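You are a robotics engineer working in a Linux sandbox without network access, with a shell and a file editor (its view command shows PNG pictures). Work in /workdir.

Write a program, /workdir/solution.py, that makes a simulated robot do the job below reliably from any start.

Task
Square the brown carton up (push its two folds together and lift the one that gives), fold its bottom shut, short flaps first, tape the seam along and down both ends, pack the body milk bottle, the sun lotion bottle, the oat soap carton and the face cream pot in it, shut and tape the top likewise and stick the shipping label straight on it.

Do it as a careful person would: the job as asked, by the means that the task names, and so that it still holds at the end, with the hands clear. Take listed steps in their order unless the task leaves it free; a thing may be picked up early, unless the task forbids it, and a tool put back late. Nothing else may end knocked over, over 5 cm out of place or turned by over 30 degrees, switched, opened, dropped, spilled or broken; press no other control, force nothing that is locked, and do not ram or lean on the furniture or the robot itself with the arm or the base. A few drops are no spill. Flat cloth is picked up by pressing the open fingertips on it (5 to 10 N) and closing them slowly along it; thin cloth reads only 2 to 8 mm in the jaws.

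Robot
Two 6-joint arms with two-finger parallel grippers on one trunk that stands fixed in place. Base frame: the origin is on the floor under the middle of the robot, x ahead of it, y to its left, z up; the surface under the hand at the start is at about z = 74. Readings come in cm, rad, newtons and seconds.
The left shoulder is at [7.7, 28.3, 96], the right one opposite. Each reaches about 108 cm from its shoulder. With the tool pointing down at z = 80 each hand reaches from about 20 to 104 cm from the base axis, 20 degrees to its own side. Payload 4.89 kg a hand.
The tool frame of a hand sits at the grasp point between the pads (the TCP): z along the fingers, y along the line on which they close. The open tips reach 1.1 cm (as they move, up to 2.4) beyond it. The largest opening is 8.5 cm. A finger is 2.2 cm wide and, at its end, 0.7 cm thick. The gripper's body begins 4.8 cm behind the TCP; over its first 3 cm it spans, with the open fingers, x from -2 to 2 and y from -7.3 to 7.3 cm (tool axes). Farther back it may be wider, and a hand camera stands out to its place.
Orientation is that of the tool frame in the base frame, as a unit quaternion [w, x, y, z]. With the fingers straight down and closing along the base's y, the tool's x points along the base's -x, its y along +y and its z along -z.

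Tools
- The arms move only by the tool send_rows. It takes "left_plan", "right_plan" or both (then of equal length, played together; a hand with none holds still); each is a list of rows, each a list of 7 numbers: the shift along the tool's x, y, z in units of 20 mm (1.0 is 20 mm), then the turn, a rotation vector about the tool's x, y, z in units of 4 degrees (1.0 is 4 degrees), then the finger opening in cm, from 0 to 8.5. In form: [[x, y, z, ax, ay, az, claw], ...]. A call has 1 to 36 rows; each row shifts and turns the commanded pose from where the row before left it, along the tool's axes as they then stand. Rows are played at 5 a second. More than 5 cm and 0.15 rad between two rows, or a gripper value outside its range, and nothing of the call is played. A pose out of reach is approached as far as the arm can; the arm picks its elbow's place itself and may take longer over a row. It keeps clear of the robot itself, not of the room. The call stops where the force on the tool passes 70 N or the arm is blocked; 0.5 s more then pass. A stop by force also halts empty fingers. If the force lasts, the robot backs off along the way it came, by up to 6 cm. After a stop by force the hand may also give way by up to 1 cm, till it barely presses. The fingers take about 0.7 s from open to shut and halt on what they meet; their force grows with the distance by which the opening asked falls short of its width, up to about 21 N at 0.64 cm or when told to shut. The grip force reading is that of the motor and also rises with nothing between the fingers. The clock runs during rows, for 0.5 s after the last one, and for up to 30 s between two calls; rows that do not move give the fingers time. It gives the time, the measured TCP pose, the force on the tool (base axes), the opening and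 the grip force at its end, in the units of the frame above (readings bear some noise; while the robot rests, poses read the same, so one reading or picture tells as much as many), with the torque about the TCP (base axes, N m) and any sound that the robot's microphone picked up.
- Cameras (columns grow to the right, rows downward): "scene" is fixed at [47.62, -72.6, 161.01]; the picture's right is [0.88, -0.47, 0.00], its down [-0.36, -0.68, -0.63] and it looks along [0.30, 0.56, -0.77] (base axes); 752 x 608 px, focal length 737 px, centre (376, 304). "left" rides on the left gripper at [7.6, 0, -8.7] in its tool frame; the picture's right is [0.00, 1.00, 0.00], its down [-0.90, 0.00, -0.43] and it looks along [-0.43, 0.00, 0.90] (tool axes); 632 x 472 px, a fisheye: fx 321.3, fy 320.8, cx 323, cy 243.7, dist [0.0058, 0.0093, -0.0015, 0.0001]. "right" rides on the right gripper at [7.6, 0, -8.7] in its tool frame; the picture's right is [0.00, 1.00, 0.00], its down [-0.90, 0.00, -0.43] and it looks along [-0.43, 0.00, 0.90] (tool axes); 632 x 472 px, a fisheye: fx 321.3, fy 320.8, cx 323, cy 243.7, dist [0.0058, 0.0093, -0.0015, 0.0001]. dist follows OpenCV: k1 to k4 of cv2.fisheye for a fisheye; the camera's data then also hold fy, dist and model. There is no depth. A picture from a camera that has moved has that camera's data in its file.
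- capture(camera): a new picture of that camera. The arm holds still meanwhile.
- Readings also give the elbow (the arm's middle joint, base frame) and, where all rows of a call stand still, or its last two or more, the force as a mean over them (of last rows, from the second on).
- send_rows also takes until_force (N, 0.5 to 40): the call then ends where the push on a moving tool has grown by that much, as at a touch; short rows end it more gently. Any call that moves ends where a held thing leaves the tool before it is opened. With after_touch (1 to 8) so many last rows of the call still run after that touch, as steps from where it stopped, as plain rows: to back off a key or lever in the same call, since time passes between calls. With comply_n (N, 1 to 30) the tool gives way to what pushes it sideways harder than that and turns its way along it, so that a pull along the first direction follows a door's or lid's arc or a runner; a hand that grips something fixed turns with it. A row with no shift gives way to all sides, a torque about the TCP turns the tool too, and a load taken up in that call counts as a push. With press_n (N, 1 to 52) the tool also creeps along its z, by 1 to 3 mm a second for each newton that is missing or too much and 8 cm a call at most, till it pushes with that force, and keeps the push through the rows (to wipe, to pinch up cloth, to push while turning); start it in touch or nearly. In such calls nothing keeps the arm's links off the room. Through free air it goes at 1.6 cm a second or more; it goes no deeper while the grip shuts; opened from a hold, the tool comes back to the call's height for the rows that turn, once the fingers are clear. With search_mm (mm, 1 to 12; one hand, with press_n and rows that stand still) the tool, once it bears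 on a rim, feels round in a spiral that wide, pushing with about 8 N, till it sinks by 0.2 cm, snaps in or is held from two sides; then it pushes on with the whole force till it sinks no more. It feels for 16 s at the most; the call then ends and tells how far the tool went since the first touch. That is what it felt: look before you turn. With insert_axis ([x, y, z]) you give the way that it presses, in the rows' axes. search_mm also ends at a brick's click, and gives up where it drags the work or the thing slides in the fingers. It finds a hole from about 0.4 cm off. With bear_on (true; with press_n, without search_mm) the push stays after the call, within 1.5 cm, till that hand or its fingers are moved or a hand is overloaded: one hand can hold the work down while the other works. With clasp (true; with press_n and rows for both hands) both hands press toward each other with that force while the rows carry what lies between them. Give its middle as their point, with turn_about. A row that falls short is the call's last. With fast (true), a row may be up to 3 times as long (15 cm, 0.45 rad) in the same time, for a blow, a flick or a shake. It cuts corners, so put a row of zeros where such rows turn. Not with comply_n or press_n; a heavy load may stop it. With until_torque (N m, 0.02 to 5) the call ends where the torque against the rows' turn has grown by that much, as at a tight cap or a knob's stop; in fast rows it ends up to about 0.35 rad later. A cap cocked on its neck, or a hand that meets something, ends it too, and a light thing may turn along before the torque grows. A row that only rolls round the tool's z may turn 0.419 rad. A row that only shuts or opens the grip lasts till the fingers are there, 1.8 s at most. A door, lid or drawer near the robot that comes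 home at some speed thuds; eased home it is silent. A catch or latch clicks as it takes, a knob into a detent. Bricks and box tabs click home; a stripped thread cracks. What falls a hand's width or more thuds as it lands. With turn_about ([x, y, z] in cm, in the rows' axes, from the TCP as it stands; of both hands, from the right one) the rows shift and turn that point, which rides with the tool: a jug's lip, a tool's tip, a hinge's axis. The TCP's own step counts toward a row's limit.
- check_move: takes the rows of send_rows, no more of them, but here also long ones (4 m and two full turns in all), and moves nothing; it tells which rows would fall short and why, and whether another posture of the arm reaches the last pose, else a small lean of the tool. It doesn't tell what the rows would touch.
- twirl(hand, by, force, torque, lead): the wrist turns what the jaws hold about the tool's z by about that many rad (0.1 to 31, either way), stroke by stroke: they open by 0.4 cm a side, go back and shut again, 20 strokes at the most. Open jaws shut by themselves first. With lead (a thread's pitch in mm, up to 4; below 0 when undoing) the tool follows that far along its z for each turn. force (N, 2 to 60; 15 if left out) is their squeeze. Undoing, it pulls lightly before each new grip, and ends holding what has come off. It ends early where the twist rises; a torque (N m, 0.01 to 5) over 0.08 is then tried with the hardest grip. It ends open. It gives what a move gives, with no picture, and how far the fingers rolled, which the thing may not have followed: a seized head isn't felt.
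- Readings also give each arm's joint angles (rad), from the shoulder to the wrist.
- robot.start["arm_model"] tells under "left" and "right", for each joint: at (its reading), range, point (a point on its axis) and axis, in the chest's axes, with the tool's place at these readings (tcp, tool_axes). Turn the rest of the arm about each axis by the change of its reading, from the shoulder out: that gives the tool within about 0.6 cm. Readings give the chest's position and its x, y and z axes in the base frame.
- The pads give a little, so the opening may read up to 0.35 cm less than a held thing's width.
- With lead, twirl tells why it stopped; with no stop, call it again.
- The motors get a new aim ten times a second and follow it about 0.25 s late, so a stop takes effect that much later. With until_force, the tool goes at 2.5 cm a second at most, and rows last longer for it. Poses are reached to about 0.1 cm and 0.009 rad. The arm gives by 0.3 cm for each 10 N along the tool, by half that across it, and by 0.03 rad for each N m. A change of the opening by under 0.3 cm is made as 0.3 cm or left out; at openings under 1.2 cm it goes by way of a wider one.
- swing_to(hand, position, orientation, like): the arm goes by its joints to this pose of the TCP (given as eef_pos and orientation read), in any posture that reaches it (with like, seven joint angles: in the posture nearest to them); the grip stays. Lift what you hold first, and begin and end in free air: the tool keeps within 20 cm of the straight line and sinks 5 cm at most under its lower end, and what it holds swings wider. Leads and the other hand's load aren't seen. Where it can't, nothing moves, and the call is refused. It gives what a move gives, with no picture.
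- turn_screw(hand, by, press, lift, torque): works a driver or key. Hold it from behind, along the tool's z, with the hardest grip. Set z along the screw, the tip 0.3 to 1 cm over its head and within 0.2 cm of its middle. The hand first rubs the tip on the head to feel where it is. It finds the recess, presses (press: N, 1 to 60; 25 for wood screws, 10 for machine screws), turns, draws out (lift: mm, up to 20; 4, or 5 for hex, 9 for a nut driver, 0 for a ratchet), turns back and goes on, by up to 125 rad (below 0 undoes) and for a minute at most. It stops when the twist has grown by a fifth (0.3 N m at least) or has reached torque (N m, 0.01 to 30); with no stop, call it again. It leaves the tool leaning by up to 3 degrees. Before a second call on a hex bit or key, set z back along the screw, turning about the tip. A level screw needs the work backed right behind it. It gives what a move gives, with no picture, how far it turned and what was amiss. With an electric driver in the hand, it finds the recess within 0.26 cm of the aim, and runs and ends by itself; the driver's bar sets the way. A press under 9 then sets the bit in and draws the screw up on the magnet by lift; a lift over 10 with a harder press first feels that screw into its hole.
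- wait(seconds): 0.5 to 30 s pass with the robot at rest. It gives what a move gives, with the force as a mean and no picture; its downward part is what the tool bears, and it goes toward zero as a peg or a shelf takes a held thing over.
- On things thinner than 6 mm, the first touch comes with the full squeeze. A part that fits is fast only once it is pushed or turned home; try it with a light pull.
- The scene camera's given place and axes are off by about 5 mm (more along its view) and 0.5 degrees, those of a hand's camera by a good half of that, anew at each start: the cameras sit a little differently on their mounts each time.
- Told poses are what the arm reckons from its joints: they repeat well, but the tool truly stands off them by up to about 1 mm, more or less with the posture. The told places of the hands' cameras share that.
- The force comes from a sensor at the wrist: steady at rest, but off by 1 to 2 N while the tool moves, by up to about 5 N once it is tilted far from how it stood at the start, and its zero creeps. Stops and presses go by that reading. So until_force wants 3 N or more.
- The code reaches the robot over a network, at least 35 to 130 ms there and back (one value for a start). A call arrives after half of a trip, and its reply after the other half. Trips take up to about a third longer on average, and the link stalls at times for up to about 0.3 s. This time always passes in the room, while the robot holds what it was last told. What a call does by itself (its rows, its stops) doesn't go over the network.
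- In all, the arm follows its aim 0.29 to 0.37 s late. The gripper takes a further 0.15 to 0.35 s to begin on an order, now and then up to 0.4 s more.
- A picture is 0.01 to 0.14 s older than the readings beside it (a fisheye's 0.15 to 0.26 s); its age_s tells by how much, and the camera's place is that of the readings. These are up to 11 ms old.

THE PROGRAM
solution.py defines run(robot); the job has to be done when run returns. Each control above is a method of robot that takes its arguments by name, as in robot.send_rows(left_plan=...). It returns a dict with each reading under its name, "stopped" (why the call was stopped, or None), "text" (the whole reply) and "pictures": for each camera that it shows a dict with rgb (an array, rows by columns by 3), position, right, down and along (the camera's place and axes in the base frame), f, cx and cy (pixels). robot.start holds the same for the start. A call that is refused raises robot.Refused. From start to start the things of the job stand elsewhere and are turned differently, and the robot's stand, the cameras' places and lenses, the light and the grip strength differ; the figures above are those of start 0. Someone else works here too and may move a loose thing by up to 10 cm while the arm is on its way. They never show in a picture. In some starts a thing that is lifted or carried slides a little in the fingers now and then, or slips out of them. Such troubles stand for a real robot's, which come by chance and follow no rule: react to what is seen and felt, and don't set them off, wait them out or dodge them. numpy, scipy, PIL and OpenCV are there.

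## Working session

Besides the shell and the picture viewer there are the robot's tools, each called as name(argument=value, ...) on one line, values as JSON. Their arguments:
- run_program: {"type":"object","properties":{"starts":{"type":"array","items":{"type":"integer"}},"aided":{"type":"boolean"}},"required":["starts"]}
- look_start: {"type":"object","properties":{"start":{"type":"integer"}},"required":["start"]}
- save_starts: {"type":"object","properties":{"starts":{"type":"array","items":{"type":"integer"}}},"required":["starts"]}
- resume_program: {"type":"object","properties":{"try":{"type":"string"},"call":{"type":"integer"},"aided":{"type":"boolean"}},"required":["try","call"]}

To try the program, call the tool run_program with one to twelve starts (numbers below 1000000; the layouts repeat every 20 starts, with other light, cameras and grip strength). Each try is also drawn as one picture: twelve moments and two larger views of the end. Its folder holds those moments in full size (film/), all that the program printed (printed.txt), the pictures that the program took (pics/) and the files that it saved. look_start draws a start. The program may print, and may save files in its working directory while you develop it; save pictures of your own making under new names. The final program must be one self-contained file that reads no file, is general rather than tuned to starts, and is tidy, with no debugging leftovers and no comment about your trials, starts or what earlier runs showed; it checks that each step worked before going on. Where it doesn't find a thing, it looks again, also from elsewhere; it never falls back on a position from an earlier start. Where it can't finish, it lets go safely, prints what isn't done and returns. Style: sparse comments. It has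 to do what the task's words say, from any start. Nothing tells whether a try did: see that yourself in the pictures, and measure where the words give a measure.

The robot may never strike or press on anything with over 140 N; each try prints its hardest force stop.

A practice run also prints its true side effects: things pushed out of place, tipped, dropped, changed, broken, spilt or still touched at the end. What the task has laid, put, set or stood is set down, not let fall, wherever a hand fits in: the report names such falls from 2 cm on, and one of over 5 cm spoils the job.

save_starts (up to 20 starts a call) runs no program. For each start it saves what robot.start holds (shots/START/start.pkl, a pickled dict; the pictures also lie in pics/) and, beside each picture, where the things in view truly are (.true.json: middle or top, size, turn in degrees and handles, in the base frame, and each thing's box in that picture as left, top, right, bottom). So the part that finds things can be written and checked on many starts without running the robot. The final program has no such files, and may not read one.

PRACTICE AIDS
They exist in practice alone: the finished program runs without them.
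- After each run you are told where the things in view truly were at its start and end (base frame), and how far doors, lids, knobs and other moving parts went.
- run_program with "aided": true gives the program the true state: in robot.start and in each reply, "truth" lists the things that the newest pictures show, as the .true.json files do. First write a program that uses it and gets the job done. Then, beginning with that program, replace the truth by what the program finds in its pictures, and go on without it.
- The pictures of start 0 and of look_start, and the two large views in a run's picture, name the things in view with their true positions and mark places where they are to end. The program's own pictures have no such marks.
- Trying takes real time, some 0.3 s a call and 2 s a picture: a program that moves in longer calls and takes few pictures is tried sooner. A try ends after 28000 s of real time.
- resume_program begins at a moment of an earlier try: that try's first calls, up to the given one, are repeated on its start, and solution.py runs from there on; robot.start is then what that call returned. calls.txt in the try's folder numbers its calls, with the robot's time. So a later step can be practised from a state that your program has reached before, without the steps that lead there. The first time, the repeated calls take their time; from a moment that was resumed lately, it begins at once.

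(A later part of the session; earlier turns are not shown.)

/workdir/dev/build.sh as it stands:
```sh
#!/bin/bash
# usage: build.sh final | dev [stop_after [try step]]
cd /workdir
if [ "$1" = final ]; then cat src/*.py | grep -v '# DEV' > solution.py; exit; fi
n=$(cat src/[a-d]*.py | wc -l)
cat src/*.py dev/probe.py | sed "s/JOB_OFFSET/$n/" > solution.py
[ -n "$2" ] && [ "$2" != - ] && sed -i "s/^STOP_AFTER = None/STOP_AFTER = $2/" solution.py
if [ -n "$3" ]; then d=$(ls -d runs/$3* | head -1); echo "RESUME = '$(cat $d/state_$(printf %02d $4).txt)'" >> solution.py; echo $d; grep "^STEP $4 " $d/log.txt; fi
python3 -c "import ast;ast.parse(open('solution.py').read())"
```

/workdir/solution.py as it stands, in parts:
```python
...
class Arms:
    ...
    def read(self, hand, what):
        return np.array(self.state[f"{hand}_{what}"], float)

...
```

```bash
cd /workdir; cat src/b_see.py
```

```text
# ---- Seeing: silhouettes of known shapes are fitted to the colours in the hand cameras' pictures.

COLOURS = {
    "table": [(0.0, 0.0), (0.02, -0.17)],
    "white": [(-0.04, 0.11), (-0.025, 0.07)],
    "card": [(0.16, -0.19), (0.25, -0.35)],
    "tape": [(0.39, -0.75)],
    "yellow": [(0.11, -0.65), (0.14, -0.95)],
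    "green": [(-0.23, -0.2)],
    "blue": [(-0.4, 0.59), (-0.2, 0.4)],
    "orange": [(0.47, -0.52), (0.42, -0.25)],
    "red": [(0.9, 0.0), (0.55, 0.12)],
}


def likeness(tone, names):
    """From 1 where the colour is one of the named to -1 where it is another; 0 where it is too dark to tell."""
    def distance(named):
        return np.min([np.hypot(tone[..., 1] - a, 0.6 * (tone[..., 2] - b)) for name, shades in COLOURS.items()
                       for a, b in shades if (name in names.split()) == named], axis=0)

    light, red, blue = np.moveaxis(tone, -1, 0)
    dark = np.clip((-0.75 + 0.35 * (blue > 0.05) - light) * 5, 0, 1) * (abs(red + 0.06) < 0.18) + (light < -2.0)
    return (np.tanh((distance(False) - distance(True)) * 20) * (1 - np.minimum(dark, 1))).astype(np.float32)


class View:
    """A hand camera's picture, as log brightness, redness and blueness against the table's colour."""

    def __init__(self, picture, shift=0.0, white=None):
        self.lens = picture
        self.eye = np.array(picture["position"], float) + shift
        self.axes = np.column_stack([picture[k] for k in ("right", "down", "along")])
        r, g, b = np.log(cv2.GaussianBlur(picture["rgb"].astype(np.float32), (0, 0), 0.7) + 2).transpose(2, 0, 1)
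        tone = np.dstack([g, r - g, b - g])
        if white is None:
            pale = tone[(g > np.percentile(g, 60)) & (abs(r - g - 0.07) < 0.2) & (abs(b - g + 0.22) < 0.25)]
            white = np.median(pale, axis=0)
            for _ in range(6):
                white = np.median(pale[np.abs(pale - white)[:, 1:].max(axis=1) < 0.05], axis=0)
        self.white = white
        self.tone = tone - white

    def pixels(self, points):
        x, y, z = np.moveaxis((points - self.eye) @ self.axes, -1, 0)
        r = np.hypot(x, y) + 1e-9
        angle = np.arctan2(r, z)
        scale = angle * np.polyval([*self.lens["dist"][::-1], 1.0], angle ** 2) / r
        return np.stack([self.lens["cx"] + self.lens["f"] * x * scale,
                         self.lens["cy"] + self.lens["fy"] * y * scale], -1).astype(np.float32)

    def at(self, points):
        """Colours at a grid of points in space; black outside the picture."""
        return cv2.remap(self.tone, self.pixels(points), None, cv2.INTER_LINEAR, borderValue=(-4, 0, 0))


class Patch:
    """A square window round a point, facing the camera unless told otherwise, scored by colour."""

    def __init__(self, view, centre, half, colours, cells=180, facing=None, parts=slice(None)):
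        self.eye, self.centre, self.half, self.fine, self.parts = view.eye, centre, half, cells / (2 * half), parts
        self.axes = frame(centre - view.eye if facing is None else -facing, view.axes[:, 0])
        steps = np.arange(cells) / self.fine - half
        self.grid = centre + np.dstack(np.meshgrid(steps, steps)) @ self.axes[:, :2].T
        self.score = likeness(view.at(self.grid), colours)
        if facing is None:
            self.score[ndimage.binary_fill_holes(self.score > 0.3)] = 1  # covers print and glints

    def silhouette(self, solids):
        mask = np.zeros(self.score.shape, np.uint8)
        middle = (self.centre - self.eye) @ self.axes
        for points in solids[self.parts]:
            rays = (points - self.eye) @ self.axes
            flat = rays[:, :2] * middle[2] / np.maximum(rays[:, 2:], 1.0) - middle[:2] + self.half
            cv2.fillConvexPoly(mask, cv2.convexHull((flat * self.fine * 16).round().astype(np.int32)), 1, shift=4)
        return mask

    def blobs(self, size):
        """Middles of the matching blobs of about that width, the best first."""
        found = np.maximum(self.score, 0)
        near, round_it = (cv2.GaussianBlur(found, (0, 0), size * self.fine * k) for k in (0.3, 0.8))
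        standing_out = near - 0.8 * round_it
        peaks = (standing_out == ndimage.maximum_filter(standing_out, int(size * self.fine))) & (standing_out > 0.1)
        return self.grid[peaks][np.argsort(-standing_out[peaks])]


def best_of(value, start, steps):
    """The nearest maximum of a function."""
    x = np.array(start, float)
    for scale in (1.0, 0.4):
        x = optimize.minimize(lambda p: -value(p), x, method="Nelder-Mead", options=dict(
            initial_simplex=np.vstack([x, x + np.diag(steps) * scale]), xatol=0.02, fatol=1e9, maxfev=70 * len(x))).x
    return x


def fit(patches, solids, starts, steps, doubt=lambda values: 0.0):
    """Values for which the solids' silhouettes cover the colours best, and the share of them that agrees."""
    def value(values):
        shape = solids(values)
        return sum(cv2.sumElems(p.score * p.silhouette(shape))[0] / p.fine ** 2 for p in patches) - doubt(values)

    values = best_of(value, max(starts, key=value), steps)
    right = wrong = unseen = 0
    for patch in patches:
        inside = patch.silhouette(solids(values)) > 0
        ring = (ndimage.distance_transform_edt(~inside) < 0.2 * math.sqrt(inside.sum())) & ~inside
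        right += (patch.score[inside] > 0.3).sum()
        wrong += (patch.score[inside] < -0.3).sum() + (patch.score[ring] > 0.3).sum()
        unseen += (abs(patch.score[inside]) <= 0.3).sum()
    return values, right / max(right + wrong + 0.3 * unseen, 1)


def mount_error(view, position, axes):
    """How far a hand camera sits from its told place (tool axes), by the outline of the open fingertips."""
    outline = [((1.1, 4.9, 1.12), (1.1, 4.3, 1.12), Z), ((1.0, 4.25, 1.12), (-1.0, 4.25, 1.12), -Y),
               ((-1.1, 4.25, 1.0), (-1.1, 4.25, -1.5), -Y)]
    sides = [np.vstack([(np.linspace(a, b, 12) + out * gap) * (1, s, 1) for a, b, out in outline for s in (1, -1)])
             for gap in (0.08, -0.08)]

    def contrast(shifts):
        outer, inner = (view.at((side - shifts[:, None]) @ axes.T + position)[..., 0] for side in sides)
        return np.tanh(outer - inner).sum(axis=1)

    tried = np.array(list(itertools.product(np.linspace(-0.8, 0.8, 21), repeat=3)))
    return best_of(lambda shift: contrast(shift[None])[0], tried[contrast(tried).argmax()], [0.06] * 3) - 0.24 * Z


def block(xs, ys, zs):
    return np.array(list(itertools.product(xs, ys, zs)), float)


def drum(radius, zs, x=0.0, y=0.0):
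    return np.array([(x + radius * cosd(a), y + radius * sind(a), z) for a in range(0, 360, 15) for z in zs])


def sheet(xs, ys, z):
    """A grid of points on a level rectangle."""
    return block(np.linspace(*xs, 12), np.linspace(*ys, 12), [z]).reshape(12, 12, 3)


# The dark marks tell a thing's two ends apart. A bottle's pose is that of its body, the gun's that of its hub.
Thing = collections.namedtuple("Thing", "looks solids width marks", defaults=[None])
BOTTLE = np.vstack([block((-4.3, 4.3), (-2.3, 2.3), (1.3, 2.1)), block((-4.5, 4.5), (-1.4, 1.4), (0.4, 3.0))])
CAP = sheet((5.0, 6.2), (-0.6, 0.6), 2.2)
SLOTS = np.vstack([sheet((-4.0, -3.0), (6 * side, 12 * side), 0.8) for side in (1, -1)])
THINGS = {
    "flat carton": Thing(["card"], [block((-18.5, 18.5), (-12.65, 12.65), (0, 0.8))], 25.3, SLOTS),
    "tray": Thing(["yellow green blue orange white"], [block((-14.5, 14.5), (-9.5, 9.5), (0, 1.8))], 19),
    "tape gun": Thing(["red"], [drum(3.7, [5.4]), block((-18.75, -6.3), (-3.55, -1.35), (1.3, 4.5))], 7.4),
    "label": Thing(["white"], [block((-5.7, 5.7), (-3.8, 3.8), [7.5])], 7.6, sheet((-4.6, -2.6), (-2, 2), 7.5)),
    "body milk bottle": Thing(["white table", "white"], [BOTTLE], 4.6, CAP),
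    "sun lotion bottle": Thing(["orange tape red"], [BOTTLE], 4.6, CAP),
    "oat soap carton": Thing(["green"], [block((-4, 4), (-2.75, 2.75), (0.4, 3.4))], 5.5),
    "face cream pot": Thing(["blue"], [drum(2.7, (3.2, 4.4))], 5.4),
}


def locate(views, name, centre, half, depth=math.inf):
    """Pose of a thing that lies round the centre, or None. Depth narrows the search along x."""
    thing = THINGS[name]
    height, reach = thing.solids[0][:, 2].max(), np.hypot(*np.vstack(thing.solids)[:, :2].T).max()
    best, best_share = None, 0.55
    for view, colours in itertools.product(views, thing.looks):
        seeds = Patch(view, spot(centre, height), half, colours, facing=Z).blobs(thing.width)
        for seed in seeds[abs(seeds[:, 0] - centre[0]) < depth][:4]:
            pose, share = fit([Patch(v, seed, 1.3 * reach + 2, colours) for v in views],
                              lambda pose: [placed(points, pose) for points in thing.solids],
                              [(seed[0], seed[1], yaw) for yaw in range(-180, 180, 10)],
                              (thing.width / 8, thing.width / 8, 6))
            if share > best_share:
                best, best_share = pose, share
    if best is not None and thing.marks is not None:
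        best = min((best, best + 180 * Z),
                   key=lambda pose: max(view.at(placed(thing.marks, pose))[..., 0].mean() for view in views))
    globals()["SHARE"] = best_share  # DEV
    return None if best is None else vec(best[0], best[1], wrap(best[2]))


def gun_axes(yaw, pitch, roll):
    return turn(Z, yaw) @ turn(Y, -pitch) @ turn(X, roll)


def locate_fallen_gun(views, centre, half, floors):
    """Place of the grip, yaw, pitch and roll of a tape gun that lies on any side, or None."""
    handle, tape = block((-9, 3.45), (-1.1, 1.1), (-1.6, 1.6)), drum(5.25, (-2.5, 2.5), 9.75, 2.45)

    def solids(values):
        axes = gun_axes(*values[3:])
        uncovered = tape if axes[2, 2] > -0.5 else tape[tape[:, 1] > 3.7]
        return [points @ axes.T + values[:3] for points in (handle, uncovered)]

    found = [(None, 0.45)]
    for view, floor in itertools.product(views, floors):
        for seed in Patch(view, spot(centre, floor + 3), half, "red", facing=Z).blobs(4)[:2]:
            patches = [Patch(v, seed, 22, colours, 120, parts=slice(count))
                       for v in views for count, colours in ((1, "red"), (2, "red tape orange"))]
            for rise, pitch, roll in ((0, 0, 0), (0, 0, 180), (1.3, 20, -90), (-0.8, 7, 90)):
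                starts = [vec(*(seed + along * heading(yaw) + rise * Z), yaw, pitch, roll)
                          for along in (0, 3, 6) for yaw in range(-180, 180, 15)]
                found.append(fit(patches, solids, starts, (0.6, 0.6, 0.6, 5, 4, 6),
                                 lambda v: norm((v - starts[0]) * (0, 0, 1, 0, 0.15, 0.2)) ** 2))
    return max(found, key=lambda pair: pair[1])[0]


def table_edge(views):
    """How far ahead the table begins."""
    xs = np.arange(30.0, 70.0, 0.25)
    steps = 0.0
    for view in views:
        tone = view.at(block(xs, np.arange(-20.0, 21.0), [TABLE]).reshape(len(xs), -1, 3))
        floor = (abs(tone[..., 1] - 0.02) < 0.07) & (tone[..., 2] < -0.09) & (tone[..., 0] > -2.0)
        table = (abs(tone[..., 1]) < 0.07) & (tone[..., 2] > -0.09) & (tone[..., 0] > -0.7)
        steps = steps + np.cumsum((floor * 1.0 - table).mean(axis=1))
    return float(xs[np.argmax(steps)])


# The carton's own axes are x along its seam and z up. Its flaps' angles count from upright, inward.
HALF_LENGTH, HALF_WIDTH, WALL, FLAP, CARD = 11.35, 7.85, 10.1, 7.6, 0.35
GUN_ROLL = (-10.55, 5.9)


def tube(shear):
    """The squared carton as it lies on its side."""
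    height = 2 * CARD + math.sqrt(max(15 ** 2 - shear ** 2, 0))
    foot = block((-HALF_LENGTH, HALF_LENGTH), (-FLAP - WALL / 2, FLAP + WALL / 2), [0])
    return [np.vstack([foot - X * shear / 2, foot + vec(shear / 2, 0, height)])]


def on_end():
    return [block((-WALL / 2 - 0.2, WALL / 2 + FLAP), (-HALF_WIDTH, HALF_WIDTH), (0, 2 * HALF_LENGTH))]


def standing(rim, *angles):
    solids = [block((-HALF_LENGTH, HALF_LENGTH), (-HALF_WIDTH, HALF_WIDTH), (0, rim))]
    flaps = [(out, HALF_LENGTH, 7.1, rim - 0.3) for out in (X, -X)] + [(out, HALF_WIDTH, 11, rim) for out in (Y, -Y)]
    for (out, half, width, height), angle in zip(flaps, angles):
        hinge, along = out * (half - CARD / 2) + Z * height, (X + Y - abs(out)) * width
        tip = hinge + FLAP * (Z * cosd(angle) - out * sind(angle))
        solids.append(np.array([hinge + along, hinge - along, tip + along, tip - along]))
    return solids


def share_of(views, points, colours):
    """How much of a grid of points has these colours, in the view that shows most of it."""
    return max(float((likeness(view.at(points), colours) > 0.3).mean()) for view in views)
```

```bash
cd /workdir; for s in 19 3; do echo "=== $s"; sed -n '/^STEP 11 /,/^STEP 15 /p' runs/047_start$s/log.txt | grep -v '^  #' | cut -c1-220 | head -70; done
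```

```text
=== 19
STEP 11 pack the body milk bottle: call 221, 495 s
SEE #224 find:115 body milk bottle: (61.8 32.0 -174.8) share 0.92 true (61.8 32.0 -175.0) err(0.02 -0.04 0.17) (0.2s)
SEE #227 take:609 body milk bottle: (61.9 32.0 -174.9) share 0.92 true (61.8 32.0 -175.0) err(-0.07 0.01 0.09) (0.3s)
SEE #241 is_packed:651 body milk bottle: (56.9 -0.4 -111.6) share 0.98 true (56.8 -0.4 69.0) err(0.02 -0.02 179.36) (0.1s)
STEP 12 pack the sun lotion bottle: call 241, 536 s
FIT #245 see_carton:139 (60.88 -0.23 159.84 0.89 1.58 -62.18 -64.09) share 0.92 | C(58.4 -7.4 79.2)159/90 mid(60.90 -0.10 79.20) W88 Fb90 Bb90 Ft-60 Bt-60 (0.3s)
FIT #245 see_carton:139 (60.88 -0.24 159.84 0.80 1.60 -62.11 -64.07) share 0.92 | C(58.4 -7.4 79.2)159/90 mid(60.90 -0.10 79.20) W88 Fb90 Bb90 Ft-60 Bt-60 (0.3s)
SEE #248 find:115 sun lotion bottle: (61.2 40.6 -175.5) share 0.96 true (61.1 40.4 -175.0) err(-0.17 -0.18 -0.51) (0.1s)
SEE #251 take:609 sun lotion bottle: (61.3 40.4 -175.4) share 0.93 true (61.1 40.4 -175.0) err(-0.16 -0.02 -0.37) (0.1s)
DROP #259 pack:668 row 20 of 26 at (63.5 4.6 97.4) gap 0.0
LANDED body milk (57.0 0.5 76.0) yaw -19 tilt 90; sun lotio (61.1 -2.1 76.6) yaw -5 tilt 90; oat soap  (74.8 33.2 75.9) yaw 95 tilt 0; face crea (74.1 41.6 76.4) yaw 95 tilt 0
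FIT #270 see_carton:139 (60.99 -0.18 159.99 0.61 1.42 -61.30 -64.46) share 0.93 | C(58.5 -7.3 79.2)159/90 mid(60.95 -0.05 79.20) W88 Fb90 Bb90 Ft-60 Bt-60 (0.4s)
FIT #270 see_carton:139 (60.98 -0.18 159.99 0.61 1.49 -61.24 -64.49) share 0.93 | C(58.5 -7.3 79.2)159/90 mid(60.95 -0.05 79.20) W88 Fb90 Bb90 Ft-60 Bt-60 (0.3s)
SEE #273 is_packed:651 sun lotion bottle: (61.2 -1.2 -87.9) share 0.73 true (61.0 -3.1 85.0) err(1.89 0.02 -172.87) (0.1s)
STEP 13 pack the oat soap carton: call 279, 601 s
FIT #283 see_carton:139 (60.72 0.08 160.25 0.24 2.05 -61.67 -63.31) share 0.93 | C(58.2 -7.1 79.2)159/90 mid(60.65 0.15 79.20) W88 Fb90 Bb90 Ft-60 Bt-60 (0.4s)
FIT #283 see_carton:139 (60.74 -0.02 160.05 0.13 2.32 -61.72 -64.50) share 0.93 | C(58.2 -7.1 79.2)159/90 mid(60.65 0.15 79.20) W88 Fb90 Bb90 Ft-60 Bt-60 (0.2s)
SEE #289 find:115 oat soap carton: (74.9 33.2 -174.6) share 0.91 true (74.8 33.2 -175.0) err(-0.05 0.04 0.39) (0.1s)
SEE #292 take:609 oat soap carton: (65.9 33.9 -175.5) share 0.93 true (66.0 33.9 -176.0) err(0.14 -0.04 0.50) (0.1s)
SEE #295 take:609 oat soap carton: (66.0 33.9 -175.6) share 0.94 true (66.0 33.9 -176.0) err(-0.05 -0.03 0.43) (0.1s)
FAILED #303 pack:672: the oat soap carton doesn't go in
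FIT #314 see_carton:139 (60.71 -0.04 159.89 -0.22 2.59 -60.91 -63.85) share 0.93 | C(58.2 -7.1 79.2)159/90 mid(60.65 0.15 79.20) W88 Fb90 Bb90 Ft-60 Bt-60 (0.4s)
FIT #314 see_carton:139 (60.71 -0.04 159.89 -0.22 2.60 -60.86 -63.83) share 0.93 | C(58.2 -7.1 79.2)159/90 mid(60.65 0.15 79.20) W88 Fb90 Bb90 Ft-60 Bt-60 (0.3s)
SEE #317 is_packed:651 oat soap carton: None share 0.55 true (65.9 34.0 -176.0)  (0.0s)
SEE #325 find:115 oat soap carton: (66.0 34.0 -175.2) share 0.92 true (65.9 34.0 -176.0) err(-0.09 0.00 0.84) (0.1s)
SEE #328 take:609 oat soap carton: (66.0 33.9 -176.3) share 0.93 true (65.9 34.0 -176.0) err(-0.06 0.07 -0.31) (0.1s)
SEE #342 is_packed:651 oat soap carton: (60.3 -2.0 -110.4) share 0.98 true (60.1 -2.0 70.0) err(0.02 -0.16 -0.40) (0.1s)
STEP 14 pack the face cream pot: call 342, 723 s
FIT #346 see_carton:139 (62.89 -0.90 159.91 -1.95 3.82 -60.34 -63.90) share 0.93 | C(60.2 -8.0 79.2)159/90 mid(62.65 -0.70 79.20) W88 Fb90 Bb90 Ft-60 Bt-60 (0.4s)
FIT #346 see_carton:139 (62.89 -0.90 159.91 -1.79 3.76 -60.36 -63.89) share 0.93 | C(60.2 -8.0 79.2)159/90 mid(62.65 -0.70 79.20) W88 Fb90 Bb90 Ft-60 Bt-60 (0.3s)
SEE #349 find:115 face cream pot: (74.3 41.6 -156.7) share 0.93 true (74.1 41.6 -175.0) err(-0.16 -0.03 0.00) (0.1s)
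SEE #352 take:609 face cream pot: (74.3 41.8 -176.0) share 0.91 true (74.1 41.6 -175.0) err(-0.22 -0.14 -0.00) (0.1s)
SEE #366 is_packed:651 face cream pot: (61.9 -3.5 -156.7) share 0.81 true (62.1 -3.1 -175.0) err(0.29 0.42 0.00) (0.1s)
STEP 15 fold the top's short flaps: call 366, 761 s
=== 3
STEP 11 pack the body milk bottle: call 185, 407 s
SEE #188 find:115 body milk bottle: (70.8 50.4 173.6) share 0.94 true (70.8 50.3 173.0) err(0.03 -0.10 0.62) (0.2s)
SEE #191 take:609 body milk bottle: (70.8 50.3 173.8) share 0.93 true (70.8 50.3 173.0) err(-0.05 0.01 0.82) (0.2s)
SEE #205 is_packed:651 body milk bottle: (58.0 10.0 -108.8) share 0.98 true (58.0 9.9 71.0) err(0.11 0.04 -179.85) (0.1s)
STEP 12 pack the sun lotion bottle: call 205, 446 s
FIT #209 see_carton:139 (61.40 10.03 160.19 -0.15 1.66 -62.67 -66.63) share 0.93 | C(58.9 3.0 79.2)159/90 mid(61.30 10.30 79.20) W88 Fb90 Bb90 Ft-61 Bt-61 (0.3s)
FIT #209 see_carton:139 (61.40 10.03 160.19 -0.14 1.69 -62.67 -66.61) share 0.93 | C(58.9 3.0 79.2)159/90 mid(61.30 10.30 79.20) W88 Fb90 Bb90 Ft-61 Bt-61 (0.3s)
SEE #212 find:115 sun lotion bottle: (71.8 58.9 173.5) share 0.97 true (71.7 58.7 173.0) err(-0.06 -0.25 0.46) (0.1s)
SEE #215 take:609 sun lotion bottle: (71.9 58.7 174.2) share 0.94 true (71.7 58.7 173.0) err(-0.17 -0.01 1.22) (0.1s)
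STOP #222 476s pack:668 of 6 rows: None heard thud
DROP #223 pack:668 row 19 of 24 at (65.3 14.1 97.3) gap 0.0
LANDED body milk (58.2 10.8 75.9) yaw -19 tilt 90; sun lotio (61.6 9.2 77.6) yaw -77 tilt 75; oat soap  (83.7 48.8 75.9) yaw 83 tilt 0; face crea (84.7 57.2 76.4) yaw 83 tilt 0
FIT #234 see_carton:139 (61.32 10.14 160.58 -0.11 2.29 -64.41 -65.31) share 0.93 | C(58.8 3.0 79.2)159/90 mid(61.20 10.30 79.20) W88 Fb90 Bb90 Ft-61 Bt-61 (0.3s)
FIT #234 see_carton:139 (61.33 10.18 160.38 0.03 1.75 -64.14 -65.34) share 0.94 | C(58.8 3.0 79.2)159/90 mid(61.20 10.30 79.20) W88 Fb90 Bb90 Ft-61 Bt-61 (0.3s)
SEE #237 is_packed:651 sun lotion bottle: (62.7 9.3 -161.1) share 0.94 true (60.6 9.0 13.0) err(2.11 -0.15 -174.05) (0.1s)
STEP 13 pack the oat soap carton: call 243, 512 s
FIT #247 see_carton:139 (61.37 10.25 160.26 -0.10 1.53 -64.13 -65.31) share 0.94 | C(58.8 3.0 79.2)159/90 mid(61.20 10.30 79.20) W88 Fb90 Bb90 Ft-61 Bt-61 (0.3s)
FIT #247 see_carton:139 (61.37 10.25 160.29 -0.13 1.57 -64.07 -65.28) share 0.94 | C(58.8 3.0 79.2)159/90 mid(61.20 10.30 79.20) W88 Fb90 Bb90 Ft-61 Bt-61 (0.2s)
SEE #253 find:115 oat soap carton: (83.8 49.0 -6.0) share 0.91 true (83.7 48.8 173.0) err(-0.08 -0.22 1.03) (0.0s)
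SEE #256 take:609 oat soap carton: (83.8 48.9 -6.9) share 0.96 true (83.7 48.8 173.0) err(-0.06 -0.08 0.10) (0.1s)
FAILED #264 pack:672: the oat soap carton doesn't go in
FIT #275 see_carton:139 (61.36 10.10 160.41 -0.27 2.83 -63.50 -66.46) share 0.94 | C(58.8 3.0 79.2)159/90 mid(61.20 10.30 79.20) W88 Fb90 Bb90 Ft-61 Bt-61 (0.3s)
FIT #275 see_carton:139 (61.36 10.10 160.40 -0.30 2.74 -63.41 -66.48) share 0.94 | C(58.8 3.0 79.2)159/90 mid(61.20 10.30 79.20) W88 Fb90 Bb90 Ft-61 Bt-61 (0.3s)
SEE #278 is_packed:651 oat soap carton: None share 0.55 true (83.9 48.9 173.0)  (0.0s)
SEE #284 find:115 oat soap carton: (83.9 49.2 -6.6) share 0.94 true (83.9 48.9 173.0) err(0.02 -0.28 0.45) (0.1s)
SEE #287 take:609 oat soap carton: (84.0 48.9 -6.4) share 0.96 true (83.9 48.9 173.0) err(-0.06 -0.03 0.56) (0.1s)
FAILED #295 pack:672: the oat soap carton doesn't go in
FIT #306 see_carton:139 (61.30 10.21 160.42 0.74 1.82 -64.36 -65.67) share 0.94 | C(58.8 3.0 79.2)159/90 mid(61.20 10.30 79.20) W88 Fb90 Bb90 Ft-61 Bt-61 (0.3s)
FIT #306 see_carton:139 (61.30 10.21 160.42 0.73 1.82 -64.36 -65.69) share 0.94 | C(58.8 3.0 79.2)159/90 mid(61.20 10.30 79.20) W88 Fb90 Bb90 Ft-61 Bt-61 (0.4s)
SEE #309 is_packed:651 oat soap carton: None share 0.55 true (83.9 49.0 173.0)  (0.0s)
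SEE #315 find:115 oat soap carton: (83.9 49.3 -6.7) share 0.95 true (83.9 49.0 173.0) err(0.05 -0.30 0.34) (0.1s)
SEE #318 take:609 oat soap carton: (83.9 49.1 -7.2) share 0.96 true (83.9 49.0 173.0) err(-0.02 -0.10 -0.16) (0.1s)
FAILED #326 pack:672: the oat soap carton doesn't go in
FIT #337 see_carton:139 (61.28 10.12 159.96 0.19 1.37 -62.36 -66.83) share 0.93 | C(58.8 3.0 79.2)159/90 mid(61.20 10.30 79.20) W88 Fb90 Bb90 Ft-61 Bt-61 (0.3s)
FIT #337 see_carton:139 (61.28 10.12 159.96 0.19 1.37 -62.36 -66.83) share 0.93 | C(58.8 3.0 79.2)159/90 mid(61.20 10.30 79.20) W88 Fb90 Bb90 Ft-61 Bt-61 (0.3s)
SEE #340 is_packed:651 oat soap carton: None share 0.55 true (83.6 49.3 173.0)  (0.0s)
SEE #346 find:115 oat soap carton: (83.7 49.6 -5.8) share 0.94 true (83.6 49.3 173.0) err(-0.07 -0.26 1.24) (0.1s)
SEE #349 take:609 oat soap carton: (83.6 49.4 -6.8) share 0.95 true (83.6 49.3 173.0) err(-0.03 -0.06 0.21) (0.1s)
FAILED #357 pack:672: the oat soap carton doesn't go in
FIT #368 see_carton:139 (61.26 10.08 160.07 0.06 0.99 -61.60 -67.46) share 0.94 | C(58.8 3.0 79.2)159/90 mid(61.20 10.30 79.20) W88 Fb90 Bb90 Ft-61 Bt-61 (0.4s)
FIT #368 see_carton:139 (61.26 10.08 160.07 0.05 1.06 -61.59 -67.44) share 0.94 | C(58.8 3.0 79.2)159/90 mid(61.20 10.30 79.20) W88 Fb90 Bb90 Ft-61 Bt-61 (0.3s)
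SEE #371 is_packed:651 oat soap carton: None share 0.55 true (83.6 49.4 173.0)  (0.0s)
SEE #377 find:115 oat soap carton: (83.6 49.7 -7.1) share 0.94 true (83.6 49.4 173.0) err(-0.01 -0.30 -0.09) (0.1s)
SEE #380 take:609 oat soap carton: (83.7 49.5 -6.8) share 0.96 true (83.6 49.4 173.0) err(-0.07 -0.08 0.23) (0.1s)
FAILED #388 pack:672: the oat soap carton doesn't go in
END call 395, 810 s
```

```bash
cd /workdir; cat dev/probe.py; cat dev/lg.sh; cat dev/cfg.sh
```

```text
# ================= probe (development only)
import sys, pickle, base64, time, traceback
np.set_printoptions(precision=2, suppress=True, linewidth=250)
RESUME = None
STOP_AFTER = None
EXPERIMENT = None
DROPS = {}
SEED = 0
CHANCE = 1
_LOG = open('log.txt', 'w')
def log(*a): print(*a, file=_LOG, flush=True)
def f1(v): return '(' + ' '.join('%.1f' % x for x in v) + ')'
def f2(v): return '(' + ' '.join('%.2f' % x for x in v) + ')'
_AB = {'C left wall': 'W', 'C front bottom flap': 'Fb', 'C back bottom flap': 'Bb', 'C left bottom flap': 'Lb', 'C right bottom flap': 'Rb',
       'C front top flap': 'Ft', 'C back top flap': 'Bt', 'C left top flap': 'Lt', 'C right top flap': 'Rt'}
class Probe:
    def __init__(s, robot, calls=0):
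        s.busy_ = False; s.r, s.calls, s.start, s.Refused, s.T, s.clock, s.last = robot, calls, robot.start, robot.Refused, {}, 0, {}
        s.take(robot.start)
    def take(s, r):
        if r.get('truth'): s.T = {t['name'].replace('brown carton', 'C'): t for t in r['truth']}
        s.clock = r.get('clock', s.clock); s.last = r
    def __getattr__(s, k):
        def call(**kw):
            if k == 'send_rows' and DROPS and not s.busy_:
                r = dropping(s, kw)
                if r is not None: return r
            try: r = getattr(s.r, k)(**kw)
            except s.Refused as e:
                log('REFUSED', k, e); raise
            s.calls += 1; s.take(r)
            if r.get('stopped') and 'as much as was asked' not in r['stopped'] or r.get('heard'): log('STOP #%d %.0fs %s of %d rows: %s heard %s' % (s.calls, s.clock, where(), len(kw.get('left_plan') or kw.get('right_plan') or []), r.get('stopped'), r.get('heard')))
            return r
        return call
P = None; JOB = None; RNG = None; BUDGET = {}; COUNT = collections.Counter()
def dropping(s, kw):
    """Practice only: opens the fingers a little at some row of a free carry."""
    for hand in list(BUDGET):
        if hand not in JOB.arms.holding: del BUDGET[hand]
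    for hand in JOB.arms.holding:
        if hand not in BUDGET:
            COUNT[hand] += 1; lifts, lo, hi = DROPS.get(hand, ((), 0, 0))
            if lifts == 'each':
                COUNT[JOB.at] += 1; lifts = (COUNT[hand],) * (COUNT[JOB.at] == 1 and RNG.random() < CHANCE)
            BUDGET[hand] = int(RNG.integers(lo, hi)) if COUNT[hand] in lifts else 10 ** 6
        rows = kw.get(hand + '_plan')
        if not rows or 'until_force' in kw or where().startswith(('roll', 'bear')): continue
        if BUDGET[hand] > len(rows): BUDGET[hand] -= len(rows); continue
        n, BUDGET[hand] = BUDGET[hand], 10 ** 6
        s.busy_ = True
        r = s.send_rows(**{k: v[:n] for k, v in kw.items()}); g = float(r[hand + '_finger_gap'])
        r = s.send_rows(**{hand + '_plan': [[0] * 6 + [min(8.5, g + 0.6)]] * 6})
        r = dict(s.send_rows(**{hand + '_plan': [[0] * 6 + [0]] * 4})); s.busy_ = False
        log('DROP #%d %s row %d of %d at %s gap %.1f' % (s.calls, where(), n, len(rows), f1(r[hand + '_eef_pos']), r[hand + '_finger_gap']))
        s.busy_ = True; s.wait(seconds=2); c = s.capture(camera='scene'); s.busy_ = False
        log('LANDED', '; '.join('%s %s yaw %.0f tilt %.0f' % (n[:9], f1(s.T[n]['centre']), s.T[n]['yaw'], s.T[n]['tilt']) for n in GOODS if n in s.T))
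        r['stopped'] = 'stopped in row %d: the held thing left the tool' % n
        return r
def where():
    fr = sys._getframe(2); out = []
    while fr:
        if fr.f_code.co_qualname.startswith('Job.') and fr.f_code.co_name not in ('attempt', '<genexpr>'): out.append('%s:%d' % (fr.f_code.co_name, fr.f_lineno - JOB0))
        fr = fr.f_back
    return out[0] if out else ''
JOB0 = JOB_OFFSET
def carton_truth():
    T = P.T
    if 'C' not in T: return ''
    s = 'C%s%.0f/%.0f' % (f1(T['C']['centre']), T['C']['yaw'], T['C']['tilt'])
    if 'C back wall' in T: s += ' mid' + f2((np.array(T['C']['centre']) + T['C back wall']['centre']) / 2)
    return s + ' ' + ' '.join('%s%.0f' % (a, T[n]['now']) for n, a in _AB.items() if n in T and abs(T[n]['now']) > 1.5)
def status(A, hands):
    s = A.state
    txt = ' '.join('%s%s F%s g%.1f' % (h[0], f1(A.read(h, 'eef_pos')), f1(A.force(h)), s[h + '_finger_gap']) for h in hands)
    extra = [(str(v)[:90] if k == 'stopped' else k[:40] + ':' + str(v)[:110]) for k, v in s.items() if not k.startswith(('left_', 'right_', 'chest', 'left joints', 'right joints', 'stopped in', 'stops so')) and k not in ('text', 'clock', 'truth', 'pictures', 'taken') and v]
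    return '%s %s %s' % (txt, carton_truth(), extra or '')
_move = Arms.move
def move(self, paths, *a, **k):
    try: return _move(self, paths, *a, **k)
    finally: log('  #%d %.0fs %s %s' % (P.calls, P.clock, where(), status(self, list(paths))))
Arms.move = move
_wait = Arms.wait
def wait(self, *a):
    _wait(self, *a); log('  #%d %.0fs %s wait %s' % (P.calls, P.clock, where(), status(self, [h for h in HANDS if norm(self.force(h)) > 3])))
Arms.wait = wait
def true_pose(name, T):
    key = {'flat carton': 'C', 'tray': 'yellow kit tray', 'tape gun': 'red tape gun', 'label': 'shipping label'}.get(name, name)
    if key not in T: return None
    t = T[key]; c = np.array(t['centre']); yaw = t['yaw']
    if name == 'flat carton': c = c + 7.5 * heading(yaw)
    elif name == 'tape gun': c = c + 3.4 * heading(yaw) + .7 * heading(yaw + 90)
    else: yaw += 90
    if 'bottle' in name: c = c - 1.0 * heading(yaw)
    return vec(c[0], c[1], wrap(yaw))
_locate = locate; SEES = []
def locate(views, name, *a, **k):
    t0 = time.process_time(); p = _locate(views, name, *a, **k); t = true_pose(name, P.T); e = ''
    if p is not None and t is not None:
        e = p - t; e[2] = wrap(e[2], 360 if THINGS[name].marks is not None or 'gun' in name else 180) * ('pot' not in name); e[:2] = turn(Z, -t[2])[:2, :2] @ e[:2]; e = 'err' + f2(e)
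    SEES.append((name, a, k, [(v.lens['position'], v.eye - v.lens['position'], v.white) for v in views], t, P.T)); pickle.dump(SEES, open('sees.pkl', 'wb'))
    log('SEE #%d %s %s: %s share %.2f true %s %s (%.1fs)' % (P.calls, where(), name, None if p is None else f1(p), SHARE, None if t is None else f1(t), e, time.process_time() - t0))
    return p
_fit = fit
def fit(patches, solids, *a, **k):
    t0 = time.process_time(); v, share = _fit(patches, solids, *a, **k)
    if sys._getframe(1).f_code.co_name != 'locate' and not QUIET:
        log('FIT #%d %s %s share %.2f | %s (%.1fs)' % (P.calls, where(), f2(v), share, carton_truth(), time.process_time() - t0))
        ims = []
        for p in patches:
            im = cv2.cvtColor(np.clip(128 + 120 * p.score, 0, 255).astype(np.uint8), cv2.COLOR_GRAY2BGR)
            cv2.drawContours(im, cv2.findContours(p.silhouette(solids(v)), cv2.RETR_LIST, cv2.CHAIN_APPROX_NONE)[0], -1, (0, 0, 255)); ims.append(im)
        cv2.imwrite('fit_%03d.png' % P.calls, np.hstack(ims))
    return v, share
_see_roller = Job.see_roller
def see_roller(self, held):
    try: return _see_roller(self, held)
    finally:
        g = P.T.get('red tape gun')
        if g:
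            p, R = self.arms.measured('right'); G = R @ gun_in_hand(0).T
            v = G.T @ (np.array(g['centre']) - g['handles'][0]); sag = math.degrees(math.atan2(-v[2], v[0]))
            log('GUN true sag %.1f grip %s' % (sag, f2((G @ turn(Y, sag)).T @ (p - g['handles'][0]) + vec(-23.35, 3.45, 0))))
Job.see_roller = see_roller
_share_of = share_of
def share_of(*a):
    v = _share_of(*a); log('SHARE %s %.2f' % (where(), v)); return v
_expect = expect
def expect(c, m):
    if not c: log('FAILED #%d %s: %s' % (P.calls, where(), m))
    _expect(c, m)
_attempt = Job.attempt
class Halt(Exception): pass
def attempt(self, step):
    self.at = getattr(self, 'at', -1) + 1
    if RESUME and self.at < self.begin: return
    if STOP_AFTER is not None and self.at > STOP_AFTER: raise Halt
    A = self.arms
    state = ({k: v for k, v in vars(self).items() if k not in ('arms', 'begin', 'last_look')}, {k: v for k, v in vars(A).items() if k not in ('robot', 'state')}, P.calls)
    open('state_%02d.txt' % self.at, 'w').write(base64.b64encode(pickle.dumps(state)).decode())
    log('STEP %d %s: call %d, %.0f s' % (self.at, self.steps()[self.at][0], P.calls, P.clock))
    _attempt(self, step)
Job.attempt = attempt
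_init = Job.__init__
def init(self, robot):
    if RESUME:
        j, a, P.calls = pickle.loads(base64.b64decode(RESUME))
        if 'left_eef_pos' not in robot.start: robot.start = robot.wait(seconds=0.5)
    _init(self, robot)
    global JOB, RNG
    JOB, RNG = self, np.random.default_rng([SEED, int(self.arms.state['pictures']['left']['rgb'].sum())] if 'left' in self.arms.state.get('pictures', {}) else SEED)
    if RESUME:
        vars(self).update(j); vars(self.arms).update(a); self.begin, self.at = j['at'], -1
Job.__init__ = init
_fallen = locate_fallen_gun
def locate_fallen_gun(*a):
    global QUIET
    t0 = time.process_time(); QUIET = True; v = _fallen(*a); QUIET = False; g = P.T.get('red tape gun'); t = ''
    if g:
        h = np.array(g['handles'][0]); t = 'true handle %s yaw %.0f tilt %.0f z %.1f' % (f1(h), g['yaw'], g['tilt'], g['centre'][2])
        if v is not None: t += ' err' + f1(turn(Z, -v[3]) @ (v[:3] - 3.05 * gun_axes(*v[3:])[:, 0] - h))
    log('FALLEN #%d %s %s %s (%.1fs)' % (P.calls, where(), None if v is None else f1(v), t, time.process_time() - t0))
    return v
QUIET = False
_steps = Job.steps
def steps(self):
    if EXPERIMENT == 'gun':
        def drop():
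            if self.gun_home is not None: return
            self.gun_home = self.seen["tape gun"]; _, d, _ = self.see_flaps()
            self.find("tape gun", "right", down(self.seen["tape gun"][2]), (-6, 0, 0)); self.take_gun()
            self.arms.one("right", self.gun_at(-15.5, 9, 0, vec(8, 20.3))); self.arms.one("right", self.gun_at(-14.5, -6, 0, vec(8, 20.3))); self.arms.one("right", self.gun_at(-15.5, 9, 0, vec(8, 20.3)));  self.put_back('right')
        def fetch():
            self.fetch_gun(); log('RECOVERED')
        def again(): COUNT.clear()
        return _steps(self)[:6] + [('drop', drop), ('fetch', fetch), ('again', again)] * 4
    return _steps(self)
Job.steps = steps
_run = run
def run(robot):
    global P
    P = Probe(robot)
    try: _run(P)
    except Halt: pass
    except Exception:
        log(traceback.format_exc()); print(traceback.format_exc()[-600:])
    log('END call %d, %.0f s' % (P.calls, P.clock))
d=$(ls -d runs/${R:-}* | tail -1); echo $d
if [ -z "$1" ]; then grep -v '^  #' $d/log.txt | cut -c1-${W:-200}; else sed -n "/^STEP $1 /,/^STEP $(( ${2:-$1} + 1 )) /p" $d/log.txt | cut -c1-${W:-200} | head -${N:-70}; fi
#!/bin/bash
# appends settings to the dev build
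echo "$@" >> /workdir/solution.py; python3 -c "import ast;ast.parse(open('/workdir/solution.py').read())"
```

```bash
cd /workdir; dev/build.sh final; python3 -c "import ast;ast.parse(open('solution.py').read())"; wc solution.py; awk 'length>120' solution.py; cp -r src src_048
```

```text
 1318  8001 65226 solution.py
        self.far = max(self.edge + 42, placed(THINGS["flat carton"].solids[0], self.seen["flat carton"])[:, 0].max() + 1)
            arms.one("right", *(self.gun_at(s + shift[0], z + shift[1], tilt, held) for s, z, tilt in places), step=step)
```

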